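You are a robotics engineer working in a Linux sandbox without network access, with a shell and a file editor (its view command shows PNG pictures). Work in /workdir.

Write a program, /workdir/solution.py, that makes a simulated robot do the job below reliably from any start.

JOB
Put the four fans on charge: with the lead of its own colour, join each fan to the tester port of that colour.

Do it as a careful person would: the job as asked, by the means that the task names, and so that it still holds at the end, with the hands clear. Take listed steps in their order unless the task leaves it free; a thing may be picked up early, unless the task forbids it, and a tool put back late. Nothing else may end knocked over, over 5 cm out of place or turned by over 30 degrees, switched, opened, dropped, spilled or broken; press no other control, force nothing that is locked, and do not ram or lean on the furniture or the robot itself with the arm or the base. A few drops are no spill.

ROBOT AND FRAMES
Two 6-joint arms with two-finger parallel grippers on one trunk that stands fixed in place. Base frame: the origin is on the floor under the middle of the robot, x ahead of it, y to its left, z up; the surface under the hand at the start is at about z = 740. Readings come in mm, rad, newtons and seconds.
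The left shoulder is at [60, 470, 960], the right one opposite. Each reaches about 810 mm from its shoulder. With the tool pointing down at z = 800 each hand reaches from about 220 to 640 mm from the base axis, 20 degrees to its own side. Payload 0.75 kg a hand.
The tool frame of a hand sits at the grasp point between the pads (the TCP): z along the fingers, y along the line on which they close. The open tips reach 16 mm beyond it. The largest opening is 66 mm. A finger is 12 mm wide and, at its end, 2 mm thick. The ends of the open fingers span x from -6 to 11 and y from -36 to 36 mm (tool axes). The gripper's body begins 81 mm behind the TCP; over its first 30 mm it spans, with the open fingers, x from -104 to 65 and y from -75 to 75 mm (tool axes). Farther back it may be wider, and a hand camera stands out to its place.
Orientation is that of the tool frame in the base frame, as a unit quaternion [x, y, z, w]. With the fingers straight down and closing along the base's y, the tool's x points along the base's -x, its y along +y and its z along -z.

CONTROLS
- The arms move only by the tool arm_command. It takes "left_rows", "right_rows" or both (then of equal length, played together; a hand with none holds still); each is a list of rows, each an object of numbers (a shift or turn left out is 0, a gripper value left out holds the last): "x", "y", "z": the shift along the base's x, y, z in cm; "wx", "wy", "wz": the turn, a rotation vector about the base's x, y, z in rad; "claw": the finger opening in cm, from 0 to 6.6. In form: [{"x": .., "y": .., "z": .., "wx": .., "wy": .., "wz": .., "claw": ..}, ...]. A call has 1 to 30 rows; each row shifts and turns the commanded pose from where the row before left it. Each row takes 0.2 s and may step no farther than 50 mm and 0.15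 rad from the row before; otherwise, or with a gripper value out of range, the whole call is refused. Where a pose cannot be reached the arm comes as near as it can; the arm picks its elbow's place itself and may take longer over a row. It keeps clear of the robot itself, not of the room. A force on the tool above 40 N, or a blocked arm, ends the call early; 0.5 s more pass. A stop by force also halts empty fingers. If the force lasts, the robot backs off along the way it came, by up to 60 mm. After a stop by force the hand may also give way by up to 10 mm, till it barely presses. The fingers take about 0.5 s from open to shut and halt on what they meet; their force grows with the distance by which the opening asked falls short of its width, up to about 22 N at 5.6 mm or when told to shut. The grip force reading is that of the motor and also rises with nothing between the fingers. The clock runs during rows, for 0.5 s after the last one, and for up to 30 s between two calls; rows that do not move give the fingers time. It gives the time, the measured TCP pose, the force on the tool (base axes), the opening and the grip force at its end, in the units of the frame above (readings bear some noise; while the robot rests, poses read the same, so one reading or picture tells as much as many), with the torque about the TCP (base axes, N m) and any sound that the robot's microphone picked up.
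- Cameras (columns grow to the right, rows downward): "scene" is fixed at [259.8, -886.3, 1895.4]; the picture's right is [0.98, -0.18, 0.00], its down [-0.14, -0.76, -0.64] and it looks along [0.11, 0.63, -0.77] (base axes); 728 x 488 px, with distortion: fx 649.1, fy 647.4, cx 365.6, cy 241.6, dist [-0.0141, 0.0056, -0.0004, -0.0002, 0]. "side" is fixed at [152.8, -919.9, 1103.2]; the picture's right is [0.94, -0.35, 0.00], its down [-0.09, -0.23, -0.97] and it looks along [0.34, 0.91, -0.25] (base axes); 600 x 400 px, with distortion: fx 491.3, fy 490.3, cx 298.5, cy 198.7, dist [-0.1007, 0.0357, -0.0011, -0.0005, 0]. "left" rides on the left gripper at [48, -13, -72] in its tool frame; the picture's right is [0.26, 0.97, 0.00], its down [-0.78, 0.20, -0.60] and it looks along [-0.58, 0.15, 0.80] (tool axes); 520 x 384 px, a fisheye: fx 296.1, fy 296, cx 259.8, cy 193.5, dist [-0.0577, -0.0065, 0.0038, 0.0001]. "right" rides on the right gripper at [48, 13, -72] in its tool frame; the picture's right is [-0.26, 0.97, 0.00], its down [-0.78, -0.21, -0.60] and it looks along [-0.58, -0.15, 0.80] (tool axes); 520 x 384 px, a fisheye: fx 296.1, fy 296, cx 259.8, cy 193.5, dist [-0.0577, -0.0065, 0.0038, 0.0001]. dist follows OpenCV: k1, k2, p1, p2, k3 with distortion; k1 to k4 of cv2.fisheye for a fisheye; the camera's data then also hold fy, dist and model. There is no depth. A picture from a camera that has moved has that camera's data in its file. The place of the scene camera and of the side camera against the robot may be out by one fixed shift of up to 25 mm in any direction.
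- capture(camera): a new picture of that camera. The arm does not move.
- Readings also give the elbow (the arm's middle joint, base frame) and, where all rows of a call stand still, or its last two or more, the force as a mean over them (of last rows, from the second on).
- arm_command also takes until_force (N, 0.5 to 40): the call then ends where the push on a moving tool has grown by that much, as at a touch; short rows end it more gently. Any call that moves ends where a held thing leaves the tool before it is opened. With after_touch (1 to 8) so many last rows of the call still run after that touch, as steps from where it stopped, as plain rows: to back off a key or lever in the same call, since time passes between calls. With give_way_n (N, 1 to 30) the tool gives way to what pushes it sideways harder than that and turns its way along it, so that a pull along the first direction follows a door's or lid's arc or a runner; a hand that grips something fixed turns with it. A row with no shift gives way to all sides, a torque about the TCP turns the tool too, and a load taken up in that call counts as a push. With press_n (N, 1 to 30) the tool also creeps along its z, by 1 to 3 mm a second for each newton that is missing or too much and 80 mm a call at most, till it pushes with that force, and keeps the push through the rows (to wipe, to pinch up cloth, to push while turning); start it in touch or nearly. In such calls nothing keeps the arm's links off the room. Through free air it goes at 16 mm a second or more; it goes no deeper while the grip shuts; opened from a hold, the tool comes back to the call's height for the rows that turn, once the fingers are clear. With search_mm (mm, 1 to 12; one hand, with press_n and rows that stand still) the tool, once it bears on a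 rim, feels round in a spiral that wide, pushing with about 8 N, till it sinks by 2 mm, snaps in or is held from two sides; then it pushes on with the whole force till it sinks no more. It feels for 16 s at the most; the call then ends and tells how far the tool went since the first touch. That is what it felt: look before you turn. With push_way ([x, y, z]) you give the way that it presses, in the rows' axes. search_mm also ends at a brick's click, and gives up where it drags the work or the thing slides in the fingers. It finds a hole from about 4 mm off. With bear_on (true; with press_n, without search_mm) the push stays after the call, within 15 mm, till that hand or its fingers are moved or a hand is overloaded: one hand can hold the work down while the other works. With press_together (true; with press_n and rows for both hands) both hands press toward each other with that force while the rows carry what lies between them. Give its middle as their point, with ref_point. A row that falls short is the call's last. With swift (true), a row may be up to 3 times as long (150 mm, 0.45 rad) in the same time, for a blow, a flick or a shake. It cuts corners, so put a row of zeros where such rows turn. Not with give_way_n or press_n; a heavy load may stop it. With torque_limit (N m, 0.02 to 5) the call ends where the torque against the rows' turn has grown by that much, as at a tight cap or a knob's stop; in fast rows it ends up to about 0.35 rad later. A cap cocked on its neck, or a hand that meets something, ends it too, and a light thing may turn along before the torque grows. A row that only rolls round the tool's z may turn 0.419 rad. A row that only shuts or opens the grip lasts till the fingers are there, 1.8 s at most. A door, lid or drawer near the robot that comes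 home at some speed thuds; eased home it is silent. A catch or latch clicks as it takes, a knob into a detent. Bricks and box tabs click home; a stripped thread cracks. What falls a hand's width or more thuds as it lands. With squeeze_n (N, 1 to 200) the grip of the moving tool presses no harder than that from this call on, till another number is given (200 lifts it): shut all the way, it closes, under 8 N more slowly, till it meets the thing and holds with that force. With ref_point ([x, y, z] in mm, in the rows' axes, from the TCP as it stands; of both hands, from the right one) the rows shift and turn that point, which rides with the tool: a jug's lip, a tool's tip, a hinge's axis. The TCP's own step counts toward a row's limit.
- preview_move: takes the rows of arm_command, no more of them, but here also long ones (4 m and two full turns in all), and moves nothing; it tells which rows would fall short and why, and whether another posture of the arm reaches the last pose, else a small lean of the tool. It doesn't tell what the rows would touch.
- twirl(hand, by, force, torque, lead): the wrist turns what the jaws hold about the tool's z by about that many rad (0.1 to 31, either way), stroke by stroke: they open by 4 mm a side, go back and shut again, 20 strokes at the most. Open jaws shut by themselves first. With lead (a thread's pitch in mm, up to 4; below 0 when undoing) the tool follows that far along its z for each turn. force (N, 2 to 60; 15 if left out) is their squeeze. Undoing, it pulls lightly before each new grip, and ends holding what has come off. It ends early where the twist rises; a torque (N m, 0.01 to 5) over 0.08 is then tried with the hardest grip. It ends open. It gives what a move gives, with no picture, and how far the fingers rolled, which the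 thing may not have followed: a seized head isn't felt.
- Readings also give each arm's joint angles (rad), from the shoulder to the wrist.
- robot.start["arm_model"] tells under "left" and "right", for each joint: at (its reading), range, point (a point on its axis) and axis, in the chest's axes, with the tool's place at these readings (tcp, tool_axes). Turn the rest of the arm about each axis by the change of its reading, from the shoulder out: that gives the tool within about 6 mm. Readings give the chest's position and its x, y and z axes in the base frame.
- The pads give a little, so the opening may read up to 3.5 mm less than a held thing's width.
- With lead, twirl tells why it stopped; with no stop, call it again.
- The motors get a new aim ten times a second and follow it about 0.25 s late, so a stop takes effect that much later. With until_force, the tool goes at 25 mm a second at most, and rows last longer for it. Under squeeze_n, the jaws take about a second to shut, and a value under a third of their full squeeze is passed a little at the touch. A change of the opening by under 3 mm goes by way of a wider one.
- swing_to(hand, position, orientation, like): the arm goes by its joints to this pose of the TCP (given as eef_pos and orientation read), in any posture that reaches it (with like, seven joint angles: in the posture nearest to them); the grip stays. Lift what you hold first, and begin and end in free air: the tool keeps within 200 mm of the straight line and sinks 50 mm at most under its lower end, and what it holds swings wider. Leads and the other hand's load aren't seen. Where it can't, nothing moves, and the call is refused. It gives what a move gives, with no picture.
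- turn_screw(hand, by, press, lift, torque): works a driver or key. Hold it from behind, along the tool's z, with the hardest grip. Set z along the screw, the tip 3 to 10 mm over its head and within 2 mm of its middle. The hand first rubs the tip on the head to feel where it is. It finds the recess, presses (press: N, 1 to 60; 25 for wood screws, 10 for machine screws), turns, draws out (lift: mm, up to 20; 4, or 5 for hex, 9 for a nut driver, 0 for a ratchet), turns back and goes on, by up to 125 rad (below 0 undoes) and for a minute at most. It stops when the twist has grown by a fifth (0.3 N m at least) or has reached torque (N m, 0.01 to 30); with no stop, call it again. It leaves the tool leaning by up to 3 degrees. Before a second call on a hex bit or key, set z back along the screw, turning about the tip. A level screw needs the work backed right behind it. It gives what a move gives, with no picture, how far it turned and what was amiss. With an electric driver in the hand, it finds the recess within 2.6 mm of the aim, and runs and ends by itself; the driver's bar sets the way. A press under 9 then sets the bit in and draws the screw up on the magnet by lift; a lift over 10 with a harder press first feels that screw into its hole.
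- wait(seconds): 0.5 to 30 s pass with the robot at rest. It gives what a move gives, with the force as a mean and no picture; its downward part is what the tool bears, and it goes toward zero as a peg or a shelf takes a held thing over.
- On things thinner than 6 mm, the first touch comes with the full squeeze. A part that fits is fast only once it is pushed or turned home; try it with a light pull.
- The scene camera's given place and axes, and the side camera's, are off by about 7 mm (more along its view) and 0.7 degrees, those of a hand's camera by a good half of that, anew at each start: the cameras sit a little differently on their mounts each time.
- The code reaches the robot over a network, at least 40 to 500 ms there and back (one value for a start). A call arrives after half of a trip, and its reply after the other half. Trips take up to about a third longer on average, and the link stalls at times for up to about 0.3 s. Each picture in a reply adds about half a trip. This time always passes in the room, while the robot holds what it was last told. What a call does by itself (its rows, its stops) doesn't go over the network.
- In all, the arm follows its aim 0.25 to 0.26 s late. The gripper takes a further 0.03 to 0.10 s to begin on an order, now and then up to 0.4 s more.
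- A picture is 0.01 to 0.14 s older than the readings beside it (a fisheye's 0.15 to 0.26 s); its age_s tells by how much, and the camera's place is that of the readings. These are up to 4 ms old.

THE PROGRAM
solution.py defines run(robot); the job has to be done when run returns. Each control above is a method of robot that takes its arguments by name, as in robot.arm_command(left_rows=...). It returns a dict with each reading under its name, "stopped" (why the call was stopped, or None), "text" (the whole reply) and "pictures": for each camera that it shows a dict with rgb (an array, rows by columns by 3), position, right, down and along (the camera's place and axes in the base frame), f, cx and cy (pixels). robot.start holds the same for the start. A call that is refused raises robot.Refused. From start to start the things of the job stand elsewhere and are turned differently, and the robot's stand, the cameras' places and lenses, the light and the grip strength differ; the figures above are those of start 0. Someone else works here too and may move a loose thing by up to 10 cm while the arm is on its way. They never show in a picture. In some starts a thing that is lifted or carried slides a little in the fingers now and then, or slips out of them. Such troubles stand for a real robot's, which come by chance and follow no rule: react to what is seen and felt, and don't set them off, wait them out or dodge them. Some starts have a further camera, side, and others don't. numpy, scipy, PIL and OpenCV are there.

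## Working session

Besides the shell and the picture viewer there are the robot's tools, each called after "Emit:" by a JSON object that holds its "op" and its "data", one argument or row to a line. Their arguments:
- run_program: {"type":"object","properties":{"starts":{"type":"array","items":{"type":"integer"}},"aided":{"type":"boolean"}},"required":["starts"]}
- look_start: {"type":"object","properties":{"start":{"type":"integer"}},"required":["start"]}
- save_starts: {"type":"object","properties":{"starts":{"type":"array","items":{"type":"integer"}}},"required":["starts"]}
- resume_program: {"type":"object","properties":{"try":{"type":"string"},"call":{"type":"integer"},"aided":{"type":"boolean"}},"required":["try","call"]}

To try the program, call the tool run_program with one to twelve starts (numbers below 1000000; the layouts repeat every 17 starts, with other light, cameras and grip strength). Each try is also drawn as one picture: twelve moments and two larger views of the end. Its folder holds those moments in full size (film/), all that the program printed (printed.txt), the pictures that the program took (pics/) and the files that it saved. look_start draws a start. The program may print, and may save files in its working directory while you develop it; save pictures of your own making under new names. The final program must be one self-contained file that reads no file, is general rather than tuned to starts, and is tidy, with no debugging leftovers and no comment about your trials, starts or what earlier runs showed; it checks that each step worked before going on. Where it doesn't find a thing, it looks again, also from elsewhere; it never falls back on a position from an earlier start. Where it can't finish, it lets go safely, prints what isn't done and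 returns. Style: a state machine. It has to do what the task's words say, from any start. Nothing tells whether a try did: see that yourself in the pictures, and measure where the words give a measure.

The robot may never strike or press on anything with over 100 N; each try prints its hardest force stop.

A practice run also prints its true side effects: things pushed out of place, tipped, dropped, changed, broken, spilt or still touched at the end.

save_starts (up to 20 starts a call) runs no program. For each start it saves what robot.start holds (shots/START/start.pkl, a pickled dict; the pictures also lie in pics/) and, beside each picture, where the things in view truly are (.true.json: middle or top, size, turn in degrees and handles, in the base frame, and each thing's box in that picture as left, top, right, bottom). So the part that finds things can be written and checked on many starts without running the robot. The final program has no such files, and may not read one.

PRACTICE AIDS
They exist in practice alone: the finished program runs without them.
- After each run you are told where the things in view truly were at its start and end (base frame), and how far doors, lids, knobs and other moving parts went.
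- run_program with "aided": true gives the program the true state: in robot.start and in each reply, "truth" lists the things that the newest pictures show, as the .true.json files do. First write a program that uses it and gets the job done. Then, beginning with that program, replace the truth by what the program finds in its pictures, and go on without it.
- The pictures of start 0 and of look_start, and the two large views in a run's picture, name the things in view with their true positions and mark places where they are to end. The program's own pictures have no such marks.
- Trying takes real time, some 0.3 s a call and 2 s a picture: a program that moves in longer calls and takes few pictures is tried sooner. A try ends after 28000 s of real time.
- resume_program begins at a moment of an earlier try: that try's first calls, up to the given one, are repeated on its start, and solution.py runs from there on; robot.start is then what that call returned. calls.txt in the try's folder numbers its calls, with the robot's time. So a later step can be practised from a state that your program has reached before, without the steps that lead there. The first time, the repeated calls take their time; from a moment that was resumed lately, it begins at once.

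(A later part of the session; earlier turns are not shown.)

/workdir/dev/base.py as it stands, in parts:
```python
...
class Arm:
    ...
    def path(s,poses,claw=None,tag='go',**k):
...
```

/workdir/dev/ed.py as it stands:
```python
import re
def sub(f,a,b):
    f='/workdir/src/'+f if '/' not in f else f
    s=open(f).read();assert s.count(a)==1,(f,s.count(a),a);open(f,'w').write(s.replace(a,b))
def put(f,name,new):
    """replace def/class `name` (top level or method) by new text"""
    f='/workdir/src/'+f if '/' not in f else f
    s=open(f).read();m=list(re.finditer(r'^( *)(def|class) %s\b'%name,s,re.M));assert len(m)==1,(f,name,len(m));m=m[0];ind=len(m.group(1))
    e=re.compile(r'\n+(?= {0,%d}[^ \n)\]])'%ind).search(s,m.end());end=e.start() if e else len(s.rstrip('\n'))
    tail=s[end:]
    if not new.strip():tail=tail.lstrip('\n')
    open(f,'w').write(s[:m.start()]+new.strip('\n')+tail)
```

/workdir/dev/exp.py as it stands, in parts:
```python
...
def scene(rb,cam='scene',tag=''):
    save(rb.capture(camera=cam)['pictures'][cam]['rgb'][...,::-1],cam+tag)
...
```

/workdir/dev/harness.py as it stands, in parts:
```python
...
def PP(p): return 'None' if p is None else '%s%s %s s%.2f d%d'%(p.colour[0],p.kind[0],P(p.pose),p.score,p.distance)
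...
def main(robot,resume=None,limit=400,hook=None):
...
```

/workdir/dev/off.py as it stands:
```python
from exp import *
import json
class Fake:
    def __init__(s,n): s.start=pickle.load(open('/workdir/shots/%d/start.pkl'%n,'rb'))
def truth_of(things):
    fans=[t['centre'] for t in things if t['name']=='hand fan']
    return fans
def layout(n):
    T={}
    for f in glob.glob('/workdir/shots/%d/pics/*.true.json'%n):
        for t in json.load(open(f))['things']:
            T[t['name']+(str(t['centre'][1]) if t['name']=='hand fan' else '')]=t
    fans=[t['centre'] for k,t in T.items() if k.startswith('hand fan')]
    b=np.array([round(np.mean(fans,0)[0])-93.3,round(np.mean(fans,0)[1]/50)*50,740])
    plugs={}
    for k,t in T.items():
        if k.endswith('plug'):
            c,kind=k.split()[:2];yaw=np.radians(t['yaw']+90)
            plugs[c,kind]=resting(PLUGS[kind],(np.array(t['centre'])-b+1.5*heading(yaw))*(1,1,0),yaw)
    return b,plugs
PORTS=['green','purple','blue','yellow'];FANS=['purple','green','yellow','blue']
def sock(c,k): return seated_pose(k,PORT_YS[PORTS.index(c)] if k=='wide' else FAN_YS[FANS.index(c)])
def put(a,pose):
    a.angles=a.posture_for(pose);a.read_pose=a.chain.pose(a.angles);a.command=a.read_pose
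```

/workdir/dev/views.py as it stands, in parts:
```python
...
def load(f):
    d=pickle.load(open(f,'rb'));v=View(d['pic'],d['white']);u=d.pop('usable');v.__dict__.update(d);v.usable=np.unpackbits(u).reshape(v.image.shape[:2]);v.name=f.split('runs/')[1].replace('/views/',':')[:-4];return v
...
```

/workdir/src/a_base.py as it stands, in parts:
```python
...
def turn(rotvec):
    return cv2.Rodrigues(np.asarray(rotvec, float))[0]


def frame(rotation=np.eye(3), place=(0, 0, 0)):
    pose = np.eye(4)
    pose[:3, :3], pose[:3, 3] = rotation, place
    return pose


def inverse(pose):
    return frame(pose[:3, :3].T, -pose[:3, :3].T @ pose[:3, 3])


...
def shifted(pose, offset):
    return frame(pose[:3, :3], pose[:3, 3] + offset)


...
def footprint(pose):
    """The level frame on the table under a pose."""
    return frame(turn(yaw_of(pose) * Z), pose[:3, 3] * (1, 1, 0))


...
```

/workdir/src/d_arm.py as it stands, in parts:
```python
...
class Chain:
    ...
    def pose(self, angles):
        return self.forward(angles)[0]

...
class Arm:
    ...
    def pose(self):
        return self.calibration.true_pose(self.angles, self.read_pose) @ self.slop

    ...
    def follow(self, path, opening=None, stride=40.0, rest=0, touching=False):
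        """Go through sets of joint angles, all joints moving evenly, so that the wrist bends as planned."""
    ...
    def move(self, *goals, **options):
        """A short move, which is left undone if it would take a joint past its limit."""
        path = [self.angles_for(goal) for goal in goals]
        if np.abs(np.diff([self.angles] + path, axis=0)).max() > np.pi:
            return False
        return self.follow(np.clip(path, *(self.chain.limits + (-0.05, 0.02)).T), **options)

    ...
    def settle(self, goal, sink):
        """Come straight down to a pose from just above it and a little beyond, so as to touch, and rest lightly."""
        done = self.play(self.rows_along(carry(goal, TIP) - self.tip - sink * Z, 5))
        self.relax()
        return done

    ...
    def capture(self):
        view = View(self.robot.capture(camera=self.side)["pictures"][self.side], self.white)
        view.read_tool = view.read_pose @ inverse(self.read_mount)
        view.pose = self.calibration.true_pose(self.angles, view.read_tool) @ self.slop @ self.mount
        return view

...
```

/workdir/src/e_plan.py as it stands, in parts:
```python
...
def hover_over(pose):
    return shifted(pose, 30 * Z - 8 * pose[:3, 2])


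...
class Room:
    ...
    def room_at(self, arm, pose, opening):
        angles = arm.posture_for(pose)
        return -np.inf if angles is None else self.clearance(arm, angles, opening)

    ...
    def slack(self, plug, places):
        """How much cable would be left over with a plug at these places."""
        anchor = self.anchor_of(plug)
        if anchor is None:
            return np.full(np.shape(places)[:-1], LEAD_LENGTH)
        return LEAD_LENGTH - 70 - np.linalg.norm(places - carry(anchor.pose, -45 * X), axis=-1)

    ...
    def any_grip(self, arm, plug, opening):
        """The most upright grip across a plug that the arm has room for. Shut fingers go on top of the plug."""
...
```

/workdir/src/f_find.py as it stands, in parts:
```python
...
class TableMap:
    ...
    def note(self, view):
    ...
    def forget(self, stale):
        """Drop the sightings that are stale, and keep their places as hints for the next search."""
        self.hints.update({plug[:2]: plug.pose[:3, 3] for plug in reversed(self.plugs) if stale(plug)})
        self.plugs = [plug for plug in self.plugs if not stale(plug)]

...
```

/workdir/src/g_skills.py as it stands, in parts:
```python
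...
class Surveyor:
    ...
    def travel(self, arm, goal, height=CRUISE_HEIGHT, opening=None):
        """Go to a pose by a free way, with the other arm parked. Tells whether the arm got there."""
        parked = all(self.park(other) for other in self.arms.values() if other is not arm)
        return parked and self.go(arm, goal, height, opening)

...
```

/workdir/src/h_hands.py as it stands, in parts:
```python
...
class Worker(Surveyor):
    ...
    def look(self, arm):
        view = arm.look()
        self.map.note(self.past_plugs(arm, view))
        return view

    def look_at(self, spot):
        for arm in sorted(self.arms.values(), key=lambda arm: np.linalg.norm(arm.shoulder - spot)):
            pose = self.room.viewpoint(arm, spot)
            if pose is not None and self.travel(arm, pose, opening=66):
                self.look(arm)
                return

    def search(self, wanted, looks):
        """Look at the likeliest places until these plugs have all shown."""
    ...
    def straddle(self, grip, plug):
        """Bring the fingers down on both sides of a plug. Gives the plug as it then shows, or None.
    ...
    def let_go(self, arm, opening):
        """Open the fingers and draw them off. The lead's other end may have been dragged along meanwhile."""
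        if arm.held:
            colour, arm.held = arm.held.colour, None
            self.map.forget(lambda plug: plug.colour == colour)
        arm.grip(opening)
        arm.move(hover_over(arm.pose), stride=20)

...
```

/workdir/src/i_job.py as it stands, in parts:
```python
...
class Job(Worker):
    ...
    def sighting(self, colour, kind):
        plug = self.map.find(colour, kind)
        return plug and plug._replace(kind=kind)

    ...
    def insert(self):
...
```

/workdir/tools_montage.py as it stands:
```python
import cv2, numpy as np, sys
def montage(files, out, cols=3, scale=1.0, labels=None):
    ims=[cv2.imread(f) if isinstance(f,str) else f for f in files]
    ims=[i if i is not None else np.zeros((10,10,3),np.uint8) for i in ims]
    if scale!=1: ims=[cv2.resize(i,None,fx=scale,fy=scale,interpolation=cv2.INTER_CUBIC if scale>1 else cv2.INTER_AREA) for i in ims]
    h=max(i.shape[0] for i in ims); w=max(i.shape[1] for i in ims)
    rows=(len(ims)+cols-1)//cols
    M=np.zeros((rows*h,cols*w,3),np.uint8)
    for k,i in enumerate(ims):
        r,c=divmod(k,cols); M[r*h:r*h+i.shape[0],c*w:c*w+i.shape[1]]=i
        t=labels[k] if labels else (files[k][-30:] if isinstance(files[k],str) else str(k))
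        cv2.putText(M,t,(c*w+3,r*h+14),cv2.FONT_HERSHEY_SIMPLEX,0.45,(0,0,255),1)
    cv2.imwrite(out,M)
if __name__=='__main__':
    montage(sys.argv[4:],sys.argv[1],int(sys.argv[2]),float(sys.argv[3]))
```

View /workdir/start0/pics/000_scene.png

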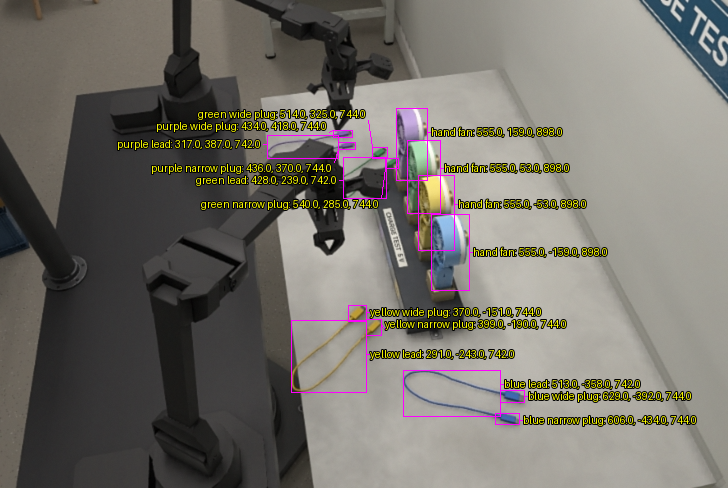

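```bash
cd /workdir; cat dev/x_topple.py; for d in 029 030 031 032 033; do echo "## $d"; grep -v "^  go\|look_at" runs/${d}_start51/out.txt | cut -c1-220 | head -24; done
```

```text
from harness import *
import harness
def make(treat):
    def hook(job,state):
        arm=job.arms['left'];key=('green','narrow');spot=job.plug.pose[:3,3]
        for i in range(99):
            STATE[0]='exp'
            job.map.forget(lambda p:p.colour=='green');job.look_at(spot*(1,1,0));plug=job.sighting(*key)
            if not plug: job.search([key],8);plug=job.sighting(*key)
            if not plug: print('lost');break
            grip=job.room.any_grip(arm,plug,33)
            job.travel(arm,hover_over(grip.pose),opening=33);job.look(arm);plug=job.sighting(*key) or plug
            grip=job.room.any_grip(arm,plug,33)
            p2=job.straddle(grip,plug) or plug
            arm.grip(0,rest=3);w=arm.opening;print('RESULT width',w,PP(plug))
            if w<5: arm.grip(33);arm.move(hover_over(arm.pose));continue
            arm.held=plug._replace(pose=inverse(arm.pose)@shifted(footprint(p2.pose),5*Z))
            kind='flat' if 11<w<13 else 'side' if w<8.5 else 'diag'
            t=treat(kind)
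            if t is None: job.let_go(arm,30);break
            over,tilt,yaw=t
            print('TREAT',kind,t)
            hand=inverse(footprint(p2.pose))@arm.pose
            arm.move(hover_over(arm.pose),stride=15)
            spot=np.array([-60.,400,0]);F=frame(turn(yaw*Z),spot)
            def rolled(a):
                for lift in range(0,190,2):
                    pose=F@frame(turn(a*X),lift*Z)@hand
                    if job.room.room_at(arm,pose,30)>(5 if abs(a)<1 else 15) and carry(pose,finger_points(30))[:,2].min()>0:return pose
            job.travel(arm,shifted(F@hand,30*Z),30)
            way=[rolled(a) for a in np.linspace(tilt,over,6)]
            print('LIFT',[None if p is None else round(carry(p,TIP)[2]) for p in way],[arm.posture_for(p)[3:] for p in way[::5] if p is not None])
            way=[p for p in way if p is not None]
            arm.move(shifted(way[0],10*Z),*way[1:],stride=20);arm.look();arm.move(*way[::-1][1:],stride=15);arm.look()
            arm.held=None;arm.grip(30);arm.move(shifted(arm.pose,-25*arm.pose[:3,2]),stride=10);arm.move(hover_over(arm.pose))
        return None
    return hook
## 029
  look 384 eye [-99. 447. 247.] gn -56,475,99 s0.70 TILT
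  straddle gn [-55.6 474.    7.3] ypr[100.1   3.5  91. ] s0.97 d92 tip [-52.29 470.2   -0.63] rel [-4.31 -2.57 -0.63] F [ 4.5 -0.3 -0.5]
  grasp True w 7.4 [2.7 0.  5.6] ypr[ -0.  -21.2   0.5]
RESULT width 7.4 gn [-56.1 475.1   6.4] ypr[99.9  3.  90.8] s0.70 d245
TILT 1.05 lift 26 6.219660767107452
  look 400 eye [-98. 446. 247.] gn -58,476,107 s0.69 TILT
  straddle gn [-57.9 475.    7.3] ypr[108.5   2.4  91.5] s1.00 d92 tip [-55.87 472.72   0.25] rel [-2.86 -1.22  0.25] F [ 2.9 -1.1 -1. ]
  grasp True w 7.6 [1.1 0.  5. ] ypr[  0.  -21.1   0. ]
RESULT width 7.6 gn [-58.7 476.4   6.8] ypr[107.7   1.4  93.1] s0.69 d245
TILT 1.05 lift 26 6.2196860672958145
  look 416 eye [-101.  448.  248.] gn -61,476,116 s0.68 TILT
  straddle gn [-60.9 475.    7. ] ypr[117.6   3.8  92. ] s0.97 d92 tip [-57.23 471.9   -0.34] rel [-4.41 -1.81 -0.34] F [1.7 1.  2.6]
  grasp True w 7.3 [2.6 0.  5.6] ypr[  0.  -21.5   0.2]
RESULT width 7.3 gn [-61.5 476.3   6.7] ypr[116.5   2.8  93.4] s0.68 d245
TILT 1.05 lift 26 6.21974899276168
  look 432 eye [-102.  448.  248.] gn -63,476,124 s0.70 TILT
  straddle gn [-63.  475.4   7.1] ypr[125.9   5.6  92.6] s0.94 d90 tip [-62.01 474.54  -0.5 ] rel [-1.28 -0.26 -0.5 ] F [ 1.9 -0.1  3.1]
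  grasp True w 7.5 [-0.2  0.   4.5] ypr[  0.  -20.7   0.2]
RESULT width 7.5 gn [-63.8 476.7   6.5] ypr[124.7   5.5  93.4] s0.70 d246
TILT -1.05 lift 26 6.219019205701542
   !call 442 stopped None heard pop 
  look 451 eye [-103.  446.  244.] gn -14,502,-62 s0.68 TILT
  straddle gn [-12.1 505.9  10.1] ypr[-64.3   4.7 -51.7] s0.88 d90 tip [-20.74 507.94  -0.09] rel [-5.59 -6.84 -0.09] F [ 0.4 -1.2  1.1]
  grasp False w 13.8 None
## 030
  look 384 eye [-99. 447. 247.] gn -56,475,99 s0.70 TILT
  straddle gn [-55.5 473.9   7.2] ypr[100.1   3.3  90.9] s0.97 d94 tip [-50.94 469.78   0.57] rel [-4.9  -3.79  0.57] F [ 2.   0.1 -0.9]
RESULT width 7.7 gn [-56.2 475.1   6.4] ypr[99.8  3.1 91. ] s0.70 d245
TREAT side (170, 0.3, -0.9, 100, 0)
  look 401 eye [-108.  373.  245.] gn -61,408,35 s0.77 TILT
  straddle blind tip [-63.21 404.39   0.81] rel [-3.57 -2.9   0.81] F [ 3.  -0.9 -1.5]
RESULT width 11.7 gn [-62.  408.8  13.2] ypr[35.4 31.5 -3. ] s0.77 d239
TREAT flat (170, 0.3, 0, 100, 10)
  look 419 eye [-108.  373.  241.] gn -64,395,47 s0.97
  straddle gn [-62.5 396.3   5.6] ypr[48.1  1.   2.6] s0.70 d95 tip [-67.61 391.25  -0.97] rel [-7.17  0.42 -0.97] F [3.  0.2 4.3]
RESULT width 7.4 gn [-64.5 395.6   5.7] ypr[47.3 -0.  -0.3] s0.97 d240
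TREAT side (170, 0.3, 0, 100, 0)
  look 436 eye [-107.  374.  241.] gn -68,386,62 s0.77 TILT
  straddle gn [-68.1 385.2   6.8] ypr[62.3 -0.1 91.6] s0.94 d92 tip [-70.19 382.67  -0.58] rel [-3.16  0.66 -0.58] F [2.2 0.2 3.9]
RESULT width 7.3 gn [-68.3 386.5   6.9] ypr[62.1 -1.8 91.7] s0.77 d237
TREAT side (60, 0.3, -0.9, 100, 0)
  look 453 eye [-108.  372.  241.] gn -67,389,44 s0.77 TILT
  straddle gn [-66.9 388.9   5.9] ypr[44.8  0.3 86.6] s0.97 d92 tip [-69.82 387.04  -0.63] rel [-3.39  0.73 -0.63] F [ 3.5 -0.5 -0.1]
RESULT width 7.6 gn [-67.4 389.6   6.7] ypr[44.7 -0.4 91.3] s0.77 d238
TREAT side (170, 0.3, -0.7, 100, 0)
  look 470 eye [-108.  374.  243.] gn -73,391,49 s0.96
  straddle gn [-70.9 393.8   4.3] ypr[50.1 -1.4  0.1] s0.76 d96 tip [-76.5  388.05  -0.71] rel [-7.98  0.64 -0.71] F [ 2.9 -0.8  1.8]
RESULT width 7.5 gn [-73.2 391.9   3.3] ypr[49.7  0.   0.2] s0.96 d242
TREAT side (170, 1.5, -0.9, 100, 0)
## 031
  look 384 eye [-99. 447. 246.] gn -56,475,99 s0.67 TILT
  straddle gn [-55.5 473.8   6.9] ypr[100.1   2.5  91. ] s1.00 d91 tip [-54.31 471.15  -0.33] rel [-2.87 -0.69 -0.33] F [ 3.6 -0.2  1. ]
RESULT width 7.5 gn [-56.2 475.1   6.5] ypr[99.7  1.6 91.9] s0.67 d244
TREAT side (40, 1.2, -0.9, -60, 490)
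  look 400 eye [-100.  460.  243.] gn -50,470,106 s0.74 TILT
  straddle gn [-50.1 469.7   7.1] ypr[107.6   3.8  90.2] s1.00 d92 tip [-48.66 466.3   -0.67] rel [-3.63 -0.31 -0.67] F [0.5 0.4 3.3]
RESULT width 7.4 gn [-50.9 470.9   6.4] ypr[106.6   3.7  91.4] s0.74 d241
TREAT side (220, 1.2, -0.9, -60, 490)
   !call 416 stopped None heard thud 
  look 420 eye [-106.  459.  243.] gn -1,431,125 s0.51 TILT
  straddle gn [ -0.5 430.4   6.9] ypr[126.3   2.1  89.9] s1.00 d92 tip [  2.65 428.97  -0.22] rel [-2.99 -1.67 -0.22] F [ 5.  -1.5  1.9]
RESULT width 7.2 gn [ -1.2 431.6   6.4] ypr[125.9   2.   91.1] s0.51 d259
TREAT side (220, 1.2, 0.9, -60, 490)
  look 442 eye [-101.  459.  247.] gn -61,486,97 s0.97
  straddle blind tip [-59.67 481.61  -0.77] rel [-4.93 -1.07 -0.77] F [-1.   1.1  3.7]
RESULT width 7.3 gn [-61.4 486.4   3.2] ypr[97.2  0.1 -0.9] s0.97 d248
TREAT side (40, 1.2, -0.9, -60, 505)
  look 458 eye [-100.  473.  244.] gn -56,477,113 s0.96
  straddle blind tip [-54.45 474.05  -0.3 ] rel [-3.66 -0.82 -0.3 ] F [ 5.2 -1.4  2.4]
RESULT width 7.5 gn [-56.6 477.1   4.2] ypr[113.    0.   -0.1] s0.96 d243
TREAT side (40, 1.2, 0.9, -60, 505)
  look 476 eye [-99. 474. 247.] gn -59,499,106 s0.97
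  straddle blind tip [-55.96 495.46   0.3 ] rel [-5.46 -2.46  0.3 ] F [ 2.1 -1.4 -1.8]
RESULT width 7.1 gn [-59.9 500.    3.1] ypr[106.6   0.1  -1.1] s0.97 d248
## 032
  look 384 eye [-99. 447. 247.] gn -56,475,99 s0.69 TILT
  look 386 eye [-46. 412. 116.] gn -55,472,99 s0.80 TILT
  straddle gn [-55.2 472.9   8.2] ypr[100.2   4.5  91.2] s0.97 d94 tip [-51.1  466.3   -0.32] rel [-7.25 -2.84 -0.32] F [ 2.9 -0.4 -1.5]
RESULT width 7.7 gn [-55.7 472.8   8.4] ypr[100.    5.   91.4] s0.80 d123
TREAT side (50, 0.2, 0.9, 80, 0)
LIFT 16
  look 402 eye [-109.  391.  245.] gn -59,417,60 s0.79 TILT
  look 404 eye [-90. 362. 115.] gn -59,416,60 s0.80 TILT
  straddle gn [-59.3 415.5   8.5] ypr[ 61.4   3.  -77. ] s0.97 d91 tip [-61.85 411.83  -0.57] rel [-4.49  0.48 -0.57] F [0.9 0.9 3.6]
RESULT width 7.6 gn [-59.2 416.    8.7] ypr[ 60.7   4.5 -78.1] s0.80 d123
TREAT side (50, 0.2, 0.9, 80, 0)
LIFT 14
  look 420 eye [-108.  390.  244.] gn -55,416,51 s0.89
  look 422 eye [-93. 365. 116.] gn -56,413,51 s0.80 TILT
  straddle gn [-56.9 414.    8.1] ypr[ 52.2   1.2 -70.4] s0.94 d92 tip [-60.6  410.29  -0.68] rel [-5.19  0.72 -0.68] F [0.6 1.2 3.2]
RESULT width 7.6 gn [-56.6 413.9   8.1] ypr[ 51.7   2.7 -70.5] s0.80 d124
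TREAT side (50, 0.2, 0.9, 80, 0)
LIFT 14
  look 438 eye [-106.  391.  245.] gn -57,413,50 s0.90
  look 440 eye [-98. 364. 116.] gn -59,411,49 s0.80 TILT
  straddle gn [-59.5 411.1   8.3] ypr[ 50.    1.6 -68.6] s0.81 d91 tip [-62.41 406.94  -0.57] rel [-5.06 -0.5  -0.57] F [3.6 0.  4. ]
RESULT width 7.3 gn [-59.4 411.5   8.3] ypr[ 49.6   3.1 -68.9] s0.80 d124
TREAT side (50, 0.2, 0.9, 80, 0)
LIFT 14
## 033
  look 384 eye [-99. 447. 246.] gn -56,475,99 s0.67 TILT
  look 386 eye [-47. 412. 116.] gn -55,472,99 s0.80 TILT
  straddle gn [-55.1 473.2   8. ] ypr[100.3   3.8  91.1] s1.00 d94 tip [-51.69 466.79   0.18] rel [-6.92 -2.19  0.18] F [ 2.3 -1.4 -1.3]
RESULT width 7.4 gn [-55.7 472.7   8.2] ypr[99.9  3.8 92.1] s0.80 d123
TREAT side (-1.9, -0.9, 0.3)
LIFT [13, 44, 66, 86, 110, 132] [array([ 1.65,  0.88, -1.47]), array([ 1.61,  1.89, -1.49])]
  look 404 eye [-107.  381.  242.] gn -50,393,79 s1.00
  look 406 eye [-60. 332. 115.] gn -49,398,78 s0.82
  straddle gn [-49.1 400.6   2. ] ypr[79.  -0.7  5.4] s0.70 d99 tip [-47.83 393.46   0.63] rel [-6.79 -2.63  0.63] F [ 0.3 -1.6  0.2]
RESULT width 7.7 gn [-49.2 398.    2.1] ypr[78.7 -0.2  0.7] s0.82 d131
TREAT side (-1.9, -0.9, 0.3)
LIFT [15, 43, 65, 85, 109, 131] [array([ 1.66,  0.88, -1.46]), array([ 1.61,  1.89, -1.49])]
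  look 424 eye [-107.  382.  243.] gn -53,388,83 s0.91
  look 426 eye [-58. 328. 115.] gn -54,388,81 s0.80 TILT
  straddle gn [-54.1 388.9   7.6] ypr[ 81.1   7.6 -33.9] s1.00 d91 tip [-52.02 385.41  -0.36] rel [-3.16 -2.58 -0.36] F [ 0.7 -0.3  6.1]
RESULT width 14.0 gn [-54.1 388.7   7.4] ypr[ 81.    8.1 -32.6] s0.80 d123
TREAT diag (-1.9, -0.9, 0.3)
LIFT [14, 44, 66, 86, 108, 130] [array([ 1.66,  0.88, -1.46]), array([ 1.62,  1.89, -1.48])]
  look 444 eye [-107.  382.  243.] gn -54,396,59 s0.97
  look 446 eye [-85. 341. 116.] gn -54,395,56 s0.77
  straddle gn [-54.  396.2   8.1] ypr[ 56.8  12.8 -23. ] s0.74 d92 tip [-56.86 390.57  -0.42] rel [-6.3  -0.67 -0.42] F [ 1.9 -1.4 -1.8]
RESULT width 14.0 gn [-54.2 395.7   8.2] ypr[ 56.6  12.4 -22.4] s0.77 d124
TREAT diag (-1.9, -0.9, 0.3)
LIFT [14, 40, 65, 85, 107, 129] [array([ 1.64,  0.86, -1.43]), array([ 1.61,  1.87, -1.47])]
```

```bash
cd /workdir; cat > dev/x_top2.py <<'E'
from harness import *
import harness
def make(treats):
    def hook(job,state):
        arm=job.arms['left'];key=('green','narrow');spot=job.plug.pose[:3,3]
        for t in treats+[None]:
            STATE[0]='exp'
            job.map.forget(lambda p:p.colour=='green');job.look_at(spot*(1,1,0));plug=job.sighting(*key)
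            if not plug: job.search([key],8);plug=job.sighting(*key)
            if not plug: print('lost');break
            grip=job.room.any_grip(arm,plug,33)
            job.travel(arm,hover_over(grip.pose),opening=33);job.look(arm);plug=job.sighting(*key) or plug
            grip=job.room.any_grip(arm,plug,33)
            p2=job.straddle(grip,plug) or plug
            arm.grip(0,rest=3);w=arm.opening;print('RESULT width',w,PP(plug))
            if w<5: arm.grip(33);arm.move(hover_over(arm.pose));continue
            arm.held=plug._replace(pose=inverse(arm.pose)@shifted(footprint(p2.pose),5*Z))
            if t is None: job.let_go(arm,30);break
            x,y,yaw,lift,pitch,wait=t
            print('TREAT',t)
            hand=inverse(footprint(p2.pose))@arm.pose
            arm.move(hover_over(arm.pose),stride=15)
            spot=np.array([x,y,0.]);F=frame(turn(yaw*Z),spot)
            job.travel(arm,shifted(F@hand,30*Z),30)
            up=F@frame(turn(pitch*Y),lift*Z)@hand
            print('ROOM',job.room.room_at(arm,up,30),job.room.slack(arm.held,up[:3,3]))
            arm.move(shifted(F@hand,lift*Z),up,stride=20)
            job.robot.capture(camera='scene')
            for i in range(wait//20): arm.note(job.robot.wait(seconds=20))
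            job.robot.capture(camera='scene')
            arm.move(shifted(F@hand,min(lift,60)*Z),shifted(F@hand,10*Z),stride=20);arm.settle(F@hand,-1)
            job.let_go(arm,30)
        return None
    return hook
E
cat > solution.py <<'E'
import sys;sys.path.insert(0,'/workdir/dev')
import harness,x_top2
def run(robot):
    harness.main(robot,resume=((28,51),382),hook=x_top2.make([(-60,400,1.2,170,0,80),(-60,400,1.2,170,0,80),(-60,400,1.2,170,0,0)]))
E
```

```text
(no output)
```

Emit:
{"op": "resume_program", "data": {
  "try": "028_start51",
  "call": 382
}}

```text
start 51: the program ran to its end; ended at 1052 s after 80 calls; force stops 0; side effects: none; picture: runs/035_start51/film.png
truly, at the start (base frame, mm): purple lead middle [317.0, 387.0, 742.0]; purple wide plug middle [434.0, 418.0, 744.0], turned -86.0 degrees; purple narrow plug middle [436.0, 370.0, 744.0], turned -86.0 degrees; green lead middle [428.0, 239.0, 742.0]; green wide plug middle [514.0, 325.0, 744.0], turned -56.0 degrees; green narrow plug middle [540.0, 285.0, 744.0], turned -56.0 degrees; yellow lead middle [291.0, -244.0, 742.0]; yellow wide plug middle [370.0, -151.0, 744.0], turned -52.0 degrees; yellow narrow plug middle [399.0, -190.0, 744.0], turned -52.0 degrees; blue lead middle [512.0, -359.0, 742.0]; blue wide plug middle [629.0, -393.0, 744.0], turned -118.0 degrees; blue narrow plug middle [606.0, -435.0, 744.0], turned -118.0 degrees; hand fan middle [555.0, -159.0, 898.0], turned -90.0 degrees; hand fan middle [555.0, 159.0, 898.0], turned -90.0 degrees; hand fan middle [555.0, -53.0, 898.0], turned -90.0 degrees; hand fan middle [555.0, 53.0, 898.0], turned -90.0 degrees
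truly, at the end (base frame, mm): purple lead middle [401.0, 133.0, 796.0]; purple wide plug middle [447.0, 42.0, 771.0], turned -90.0 degrees; purple narrow plug middle [510.0, 157.0, 871.0], turned -83.0 degrees; green lead middle [336.0, 242.0, 749.0]; green wide plug middle [446.0, 127.0, 771.0], turned -95.0 degrees; green narrow plug middle [405.0, 398.0, 748.0], turned 162.0 degrees; yellow lead middle [395.0, -70.0, 785.0]; yellow wide plug middle [447.0, -125.0, 771.0], turned -91.0 degrees; yellow narrow plug middle [511.0, -53.0, 871.0], turned -91.0 degrees; blue lead middle [386.0, -136.0, 789.0]; blue wide plug middle [448.0, -42.0, 771.0], turned -90.0 degrees; blue narrow plug middle [511.0, -159.0, 872.0], turned -91.0 degrees; hand fan middle [555.0, 159.0, 898.0], turned -90.0 degrees; hand fan middle [555.0, -159.0, 898.0], turned -90.0 degrees; hand fan middle [555.0, 53.0, 898.0], turned -90.0 degrees
seated 7 t=1052 sb=7.0
```

```bash
cd /workdir; grep -v "^  go\|look_at" runs/035_start51/out.txt | cut -c1-220; ls runs/035_start51/pics | grep scene; python3 - <<'E'
import sys,glob,cv2;sys.path.insert(0,'/workdir')
from tools_montage import montage
fs=sorted(glob.glob('runs/035_start51/pics/*scene.png'))[-6:]
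montage([cv2.imread(f)[40:260,200:480] for f in fs],'v/m.png',3,2,labels=[f[-14:] for f in fs])
E
```

```text
  look 384 eye [-99. 447. 247.] gn -56,475,99 s0.70 TILT
  look 386 eye [-47. 411. 116.] gn -55,472,99 s0.80 TILT
  straddle gn [-55.1 473.3   7.9] ypr[100.3   4.   91.3] s1.00 d93 tip [-52.1  467.06  -0.68] rel [-6.72 -1.86 -0.68] F [ 2.9  0.2 -0.7]
RESULT width 7.3 gn [-55.7 472.8   8.1] ypr[99.9  4.3 89.7] s0.80 d124
TREAT (-60, 400, 1.2, 170, 0, 80)
ROOM 151.65671700151734 75.45073384741971
  look 408 eye [-105.  382.  244.] gn -59,400,71 s0.78
  look 410 eye [-79. 339. 116.] gn -60,398,71 s0.74 TILT
  straddle gn [-59.9 397.9   9. ] ypr[ 72.7   9.7 -77.1] s0.70 d89 tip [-60.35 395.78  -0.6 ] rel [-2.2  -0.21 -0.6 ] F [ 1.1 -1.3  4.6]
RESULT width 7.4 gn [-60.4 398.8   9.5] ypr[ 71.8  14.  -76.4] s0.74 d123
TREAT (-60, 400, 1.2, 170, 0, 80)
ROOM 155.54613983162173 70.86659881236511
  look 432 eye [-106.  382.  243.] gn -60,402,71 s0.80 TILT
  look 434 eye [-79. 342. 116.] gn -61,400,71 s0.80 TILT
  straddle gn [-60.9 401.1   8.2] ypr[ 72.2   4.3 -74.3] s0.72 d92 tip [-61.28 396.9    0.7 ] rel [-4.07 -0.89  0.7 ] F [ 0.5  0.4 -1.5]
RESULT width 7.4 gn [-61.  400.8   8.5] ypr[ 71.8   3.8 -74.5] s0.80 d123
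TREAT (-60, 400, 1.2, 170, 0, 0)
ROOM 153.4925263621309 72.42006128437782
  look 452 eye [-105.  382.  242.] gn -59,401,72 s0.96
  look 454 eye [-78. 341. 115.] gn -60,399,72 s0.80 TILT
  straddle gn [-59.8 399.8   8. ] ypr[ 72.7   3.4 -67.4] s1.00 d94 tip [-60.5  393.27   0.81] rel [-6.42 -1.23  0.81] F [ 1.5 -0.5 -2.2]
RESULT width 7.4 gn [-60.1 399.4   8.2] ypr[ 72.3   2.5 -68.2] s0.80 d123
END seated 7 calls 462 t 1052.0 {('green', 'narrow'): 7.0}
447_scene.json
447_scene.png
453_scene.json
453_scene.png
472_scene.json
472_scene.png
478_scene.json
478_scene.png
497_scene.json
497_scene.png
498_scene.json
498_scene.png
```

View /workdir/v/m.png

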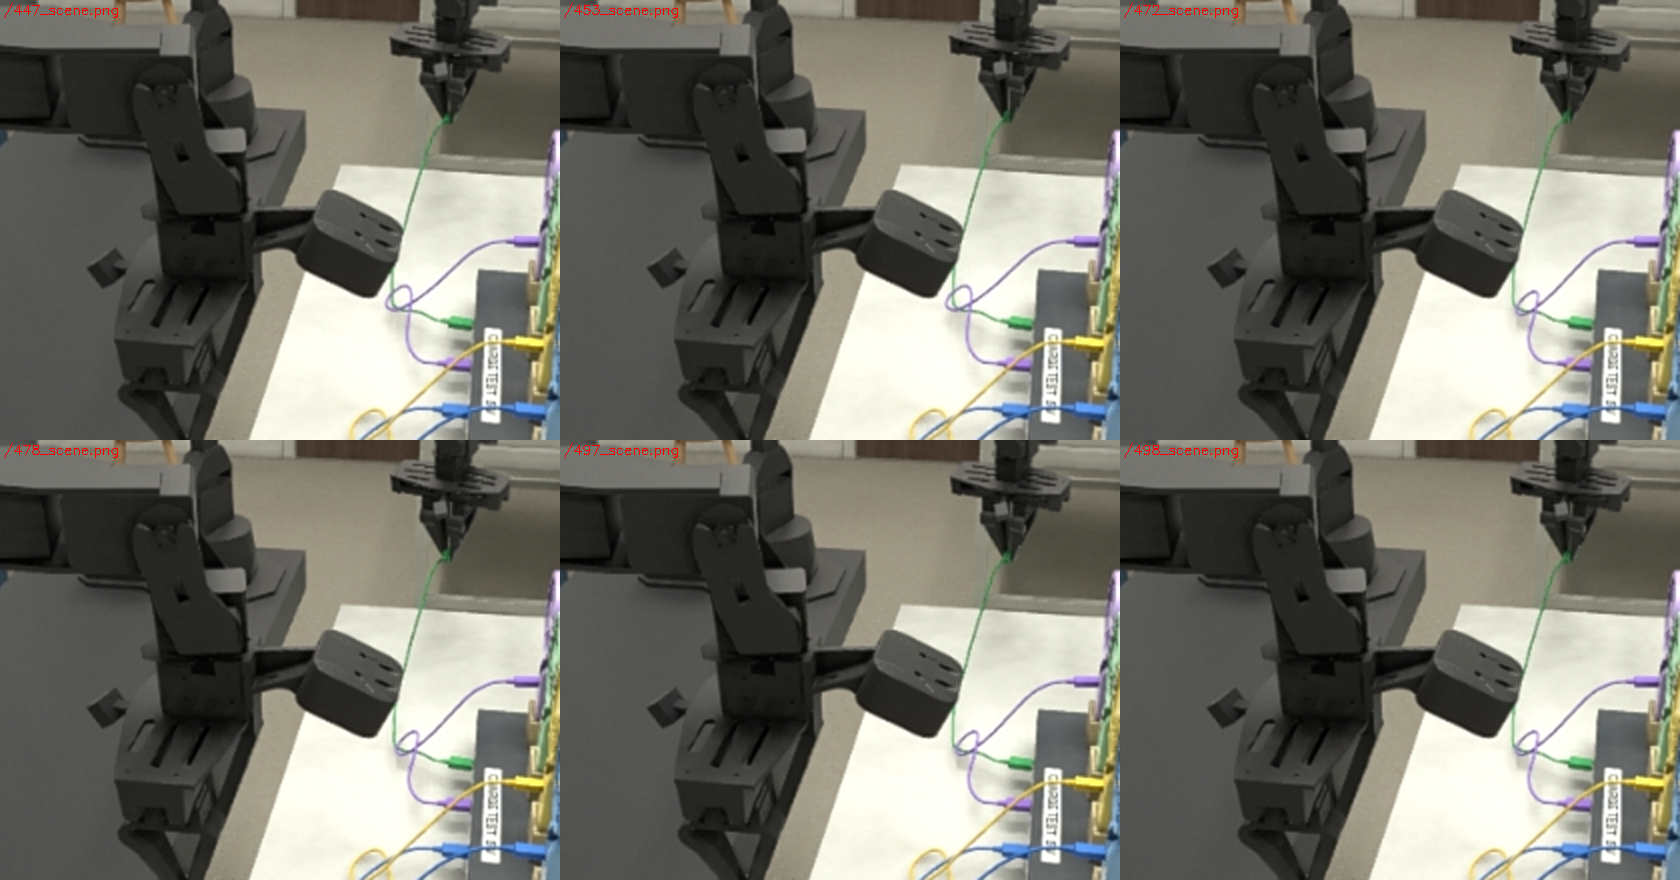

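```bash
cd /workdir; python3 - <<'E'
import sys;sys.path.insert(0,'dev')
from ed import *
sub('/workdir/dev/x_top2.py',"""            job.robot.capture(camera='scene')
            for i in range(wait//20): arm.note(job.robot.wait(seconds=20))
            job.robot.capture(camera='scene')
""","""            if wait:
                q=arm.angles.copy();q2=q.copy();q2[5]=np.clip(q[5]+wait,*arm.chain.limits[5]);print('SPIN',q,q2[5]-q[5]);arm.follow([q2]);job.robot.capture(camera='scene');arm.follow([q])
            job.robot.capture(camera='scene')
""")
E
cat > solution.py <<'E'
import sys;sys.path.insert(0,'/workdir/dev')
import harness,x_top2
def run(robot):
    harness.main(robot,resume=((28,51),382),hook=x_top2.make([(-60,290,1.2,60,0,0),(20,300,0.3,60,0,0),(-130,300,1.6,60,0,0),(-60,380,1.2,170,0,3.1),(-60,380,1.2,170,0,-3.1),(-60,380,1.2,170,0,3.1),(-60,380,1.2,170,0,-3.1)]))
E
```

```text
(no output)
```

Emit:
{"op": "resume_program", "data": {
  "try": "028_start51",
  "call": 382
}}

```text
start 51: the program ran to its end; ended at 1059 s after 157 calls; force stops 0; side effects: none; picture: runs/036_start51/film.png
truly, at the start (base frame, mm): purple lead middle [317.0, 387.0, 742.0]; purple wide plug middle [434.0, 418.0, 744.0], turned -86.0 degrees; purple narrow plug middle [436.0, 370.0, 744.0], turned -86.0 degrees; green lead middle [428.0, 239.0, 742.0]; green wide plug middle [514.0, 325.0, 744.0], turned -56.0 degrees; green narrow plug middle [540.0, 285.0, 744.0], turned -56.0 degrees; yellow lead middle [291.0, -244.0, 742.0]; yellow wide plug middle [370.0, -151.0, 744.0], turned -52.0 degrees; yellow narrow plug middle [399.0, -190.0, 744.0], turned -52.0 degrees; blue lead middle [512.0, -359.0, 742.0]; blue wide plug middle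 [629.0, -393.0, 744.0], turned -118.0 degrees; blue narrow plug middle [606.0, -435.0, 744.0], turned -118.0 degrees; hand fan middle [555.0, -159.0, 898.0], turned -90.0 degrees; hand fan middle [555.0, 159.0, 898.0], turned -90.0 degrees; hand fan middle [555.0, -53.0, 898.0], turned -90.0 degrees; hand fan middle [555.0, 53.0, 898.0], turned -90.0 degrees
truly, at the end (base frame, mm): purple lead middle [410.0, 136.0, 789.0]; purple wide plug middle [447.0, 42.0, 771.0], turned -91.0 degrees; purple narrow plug middle [510.0, 157.0, 871.0], turned -83.0 degrees; green lead middle [371.0, 252.0, 755.0]; green wide plug middle [446.0, 126.0, 771.0], turned -94.0 degrees; green narrow plug middle [422.0, 388.0, 759.0], turned -149.0 degrees; yellow lead middle [395.0, -70.0, 785.0]; yellow wide plug middle [447.0, -125.0, 771.0], turned -91.0 degrees; yellow narrow plug middle [511.0, -53.0, 871.0], turned -91.0 degrees; blue lead middle [386.0, -136.0, 789.0]; blue wide plug middle [448.0, -42.0, 771.0], turned -90.0 degrees; blue narrow plug middle [511.0, -159.0, 872.0], turned -91.0 degrees; hand fan middle [555.0, 159.0, 898.0], turned -90.0 degrees; hand fan middle [555.0, 53.0, 898.0], turned -90.0 degrees; hand fan middle [555.0, -159.0, 898.0], turned -90.0 degrees
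seated 7 t=1059 sb=7.0
```

```bash
cd /workdir; grep -v "^  go\|look\|ROOM" runs/036_start51/out.txt | cut -c1-100;  python3 - <<'E'
import sys,glob,cv2;sys.path.insert(0,'/workdir')
from tools_montage import montage
fs=sorted(glob.glob('runs/036_start51/pics/*scene.png'))[-11:]
montage([cv2.imread(f)[40:260,280:480] for f in fs],'v/m.png',6,1.5,labels=[f[-14:] for f in fs])
E
```

```text
  straddle gn [-55.3 472.8   7.9] ypr[100.2   4.8  90.8] s1.00 d92 tip [-53.14 468.07  -0.58] rel [-
RESULT width 7.7 gn [-55.6 472.8   8.3] ypr[99.9  4.9 90.6] s0.80 d123
TREAT (-60, 290, 1.2, 60, 0, 0)
  straddle gn [-61.3 292.2   7.5] ypr[68.6  3.3 91. ] s0.94 d92 tip [-62.3  287.28  -0.68] rel [-4.9
RESULT width 7.3 gn [-61.6 292.1   7.6] ypr[68.   3.5 90.3] s0.80 d125
TREAT (20, 300, 0.3, 60, 0, 0)
  straddle gn [ 18.8 300.8   7.4] ypr[30.   4.8 93.5] s0.88 d91 tip [ 14.64 299.71  -0.27] rel [-4.1
RESULT width 7.8 gn [ 18.7 300.7   7.7] ypr[29.7  3.7 94. ] s0.80 d125
TREAT (-130, 300, 1.6, 60, 0, 0)
  straddle gn [-135.9  304.8    7.1] ypr[93.1  2.8 91.3] s0.94 d94 tip [-133.74  298.58   -0.2 ] rel
RESULT width 7.5 gn [-135.8  304.3    7.7] ypr[92.7  1.6 91. ] s0.80 d122
TREAT (-60, 380, 1.2, 170, 0, 3.1)
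SPIN [ 0.39  0.09  1.93 -0.24  1.12  1.71] 1.2488017683337627
  straddle gn [-63.7 376.6  13.2] ypr[ 74.   17.3 102. ] s0.61 d89 tip [-63.9  370.79  -0.19] rel [-
RESULT width 7.6 gn [-63.4 376.5  14.5] ypr[71.3 13.9 92.1] s0.74 d115
TREAT (-60, 380, 1.2, 170, 0, -3.1)
SPIN [ 0.38  0.07  1.94 -0.25  1.11  1.67] -3.1
  straddle blind tip [-46.95 397.32   0.57] rel [-3.58 -4.15  0.57] F [-0.7 -0.2 -0.7]
RESULT width 7.5 gn [-48.7 402.5   6.9] ypr[58.9 30.2 69. ] s0.52 d127
TREAT (-60, 380, 1.2, 170, 0, 3.1)
SPIN [ 0.38  0.08  1.93 -0.25  1.12  1.71] 1.2465138292654356
  straddle gn [-56.  394.    6.2] ypr[65.5 20.7 94.4] s0.43 d96 tip [-57.22 384.39  -0.34] rel [-9.2
RESULT width 7.6 gn [-56.1 387.8   6. ] ypr[65.6 20.9 93.5] s0.46 d244
TREAT (-60, 380, 1.2, 170, 0, -3.1)
SPIN [ 0.4   0.08  1.93 -0.25  1.12  1.74] -3.1
  straddle blind tip [-38.54 384.15  -0.35] rel [-4.85 -0.07 -0.35] F [ 2.9  0.2 -1.2]
RESULT width 12.0 gn [-41.3 388.2  10.4] ypr[123.3  53.5   5.2] s0.77 d243
END seated 7 calls 539 t 1059.1 {('green', 'narrow'): 7.0}
```

View /workdir/v/m.png

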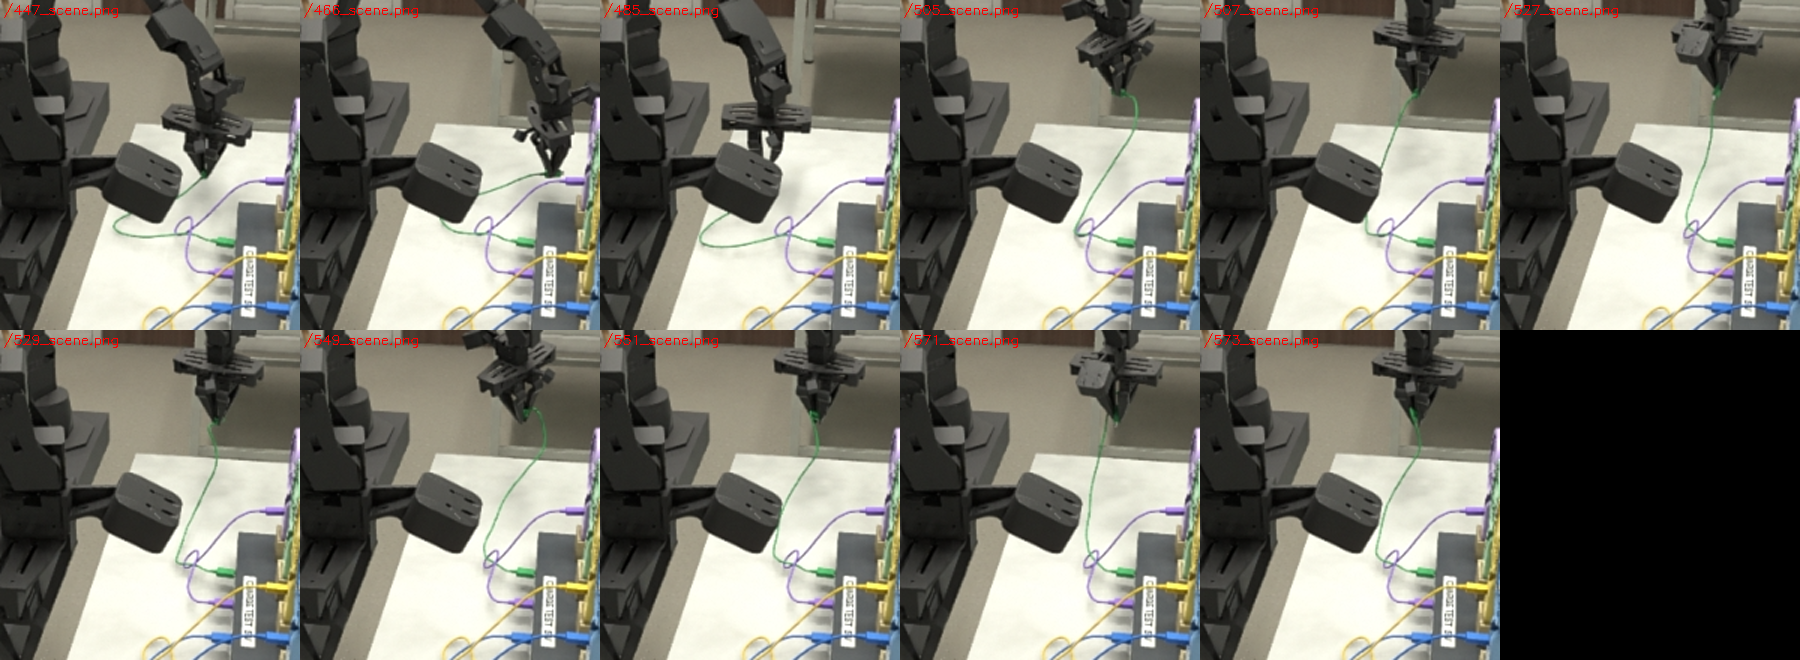

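```bash
cd /workdir; cp -r src old/src_v5; cat dev/t27.py dev/views.py; ls shots | head -30; python3 - <<'E'
import json,glob
for s in range(17):
    f=glob.glob('/workdir/shots/%d/**/*scene*.true.json'%s,recursive=True)
    if not f: continue
    t=json.load(open(f[0]));t=t if isinstance(t,list) else t.get('things',t)
    if s==0:print(t[1] if isinstance(t,list) else list(t)[:5])
    fans=[x for x in t if 'fan' in x['name']]
    k='middle'
    x0=fans[0][k][0]-93.3;y0=(max(f[k][1] for f in fans)+min(f[k][1] for f in fans))/2
    print(s,'y0',y0,' '.join('%s%s(%d,%d)'%(x['name'][0],x['name'].split()[1][0],x[k][0]-x0,x[k][1]-y0) for x in t if 'plug' in x['name']))
E
```

```text
from views import *
from off import *
import time
# replay of the detector on saved views
def replay(v,job):
    m=TableMap(job.room);m.note(job.past_plugs(job.arms[v.side],v));return m.plugs
def job_at(v):
    d='/workdir/runs/'+v.name.split(':')[0];fs=[f for f in sorted(glob.glob(d+'/ck/*.pkl')) if int(f[-8:-4])<v.n]
    job=pickle.load(open(fs[-1],'rb'))[0]
    for a in job.arms.values():a.held=None
    return job
def S(p):
    e=Rotation.from_matrix(p.pose[:3,:3]).as_euler('ZYX',degrees=True)
    return '%s%s %d,%d,%d (%d,%d,%d) s%.2f'%(p.colour[0],p.kind[0],*p.pose[:3,3],*e,p.score)
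if __name__=='__main__':
    for a in sys.argv[1:]:
        run,ns=a.split(':')
        for n in ns.split(','):
            v=view(run,int(n));t=time.time();r=replay(v,job_at(v));print(v.name,'%.1fs'%(time.time()-t),' | '.join(map(S,r)))
from harness import *
def load(f):
    d=pickle.load(open(f,'rb'));v=View(d['pic'],d['white']);u=d.pop('usable');v.__dict__.update(d);v.usable=np.unpackbits(u).reshape(v.image.shape[:2]);v.name=f.split('runs/')[1].replace('/views/',':')[:-4];return v
def view(run,n): return load(glob.glob('/workdir/runs/%s*/views/%04d_*'%(run,n))[0])
def held_views(pat):
    for f in sorted(glob.glob('/workdir/runs/%s/views/*.pkl'%pat)):
        if 'insert' in f or 'deliver' in f:
            v=load(f)
            if v.held0:yield v
0
1
10
11
12
13
14
15
16
2
3
4
5
6
7
8
9
{'name': 'purple wide plug', 'centre': [434.0, 418.0, 744.0], 'size': [16.0, 9.0, 47.0], 'yaw': -86.0, 'tilt': 90, 'foot_top_z': [740.0, 749.0], 'box': [333, 130, 352, 137]}Traceback (most recent call last):
  File "<stdin>", line 9, in <module>
KeyError: 'middle'
```

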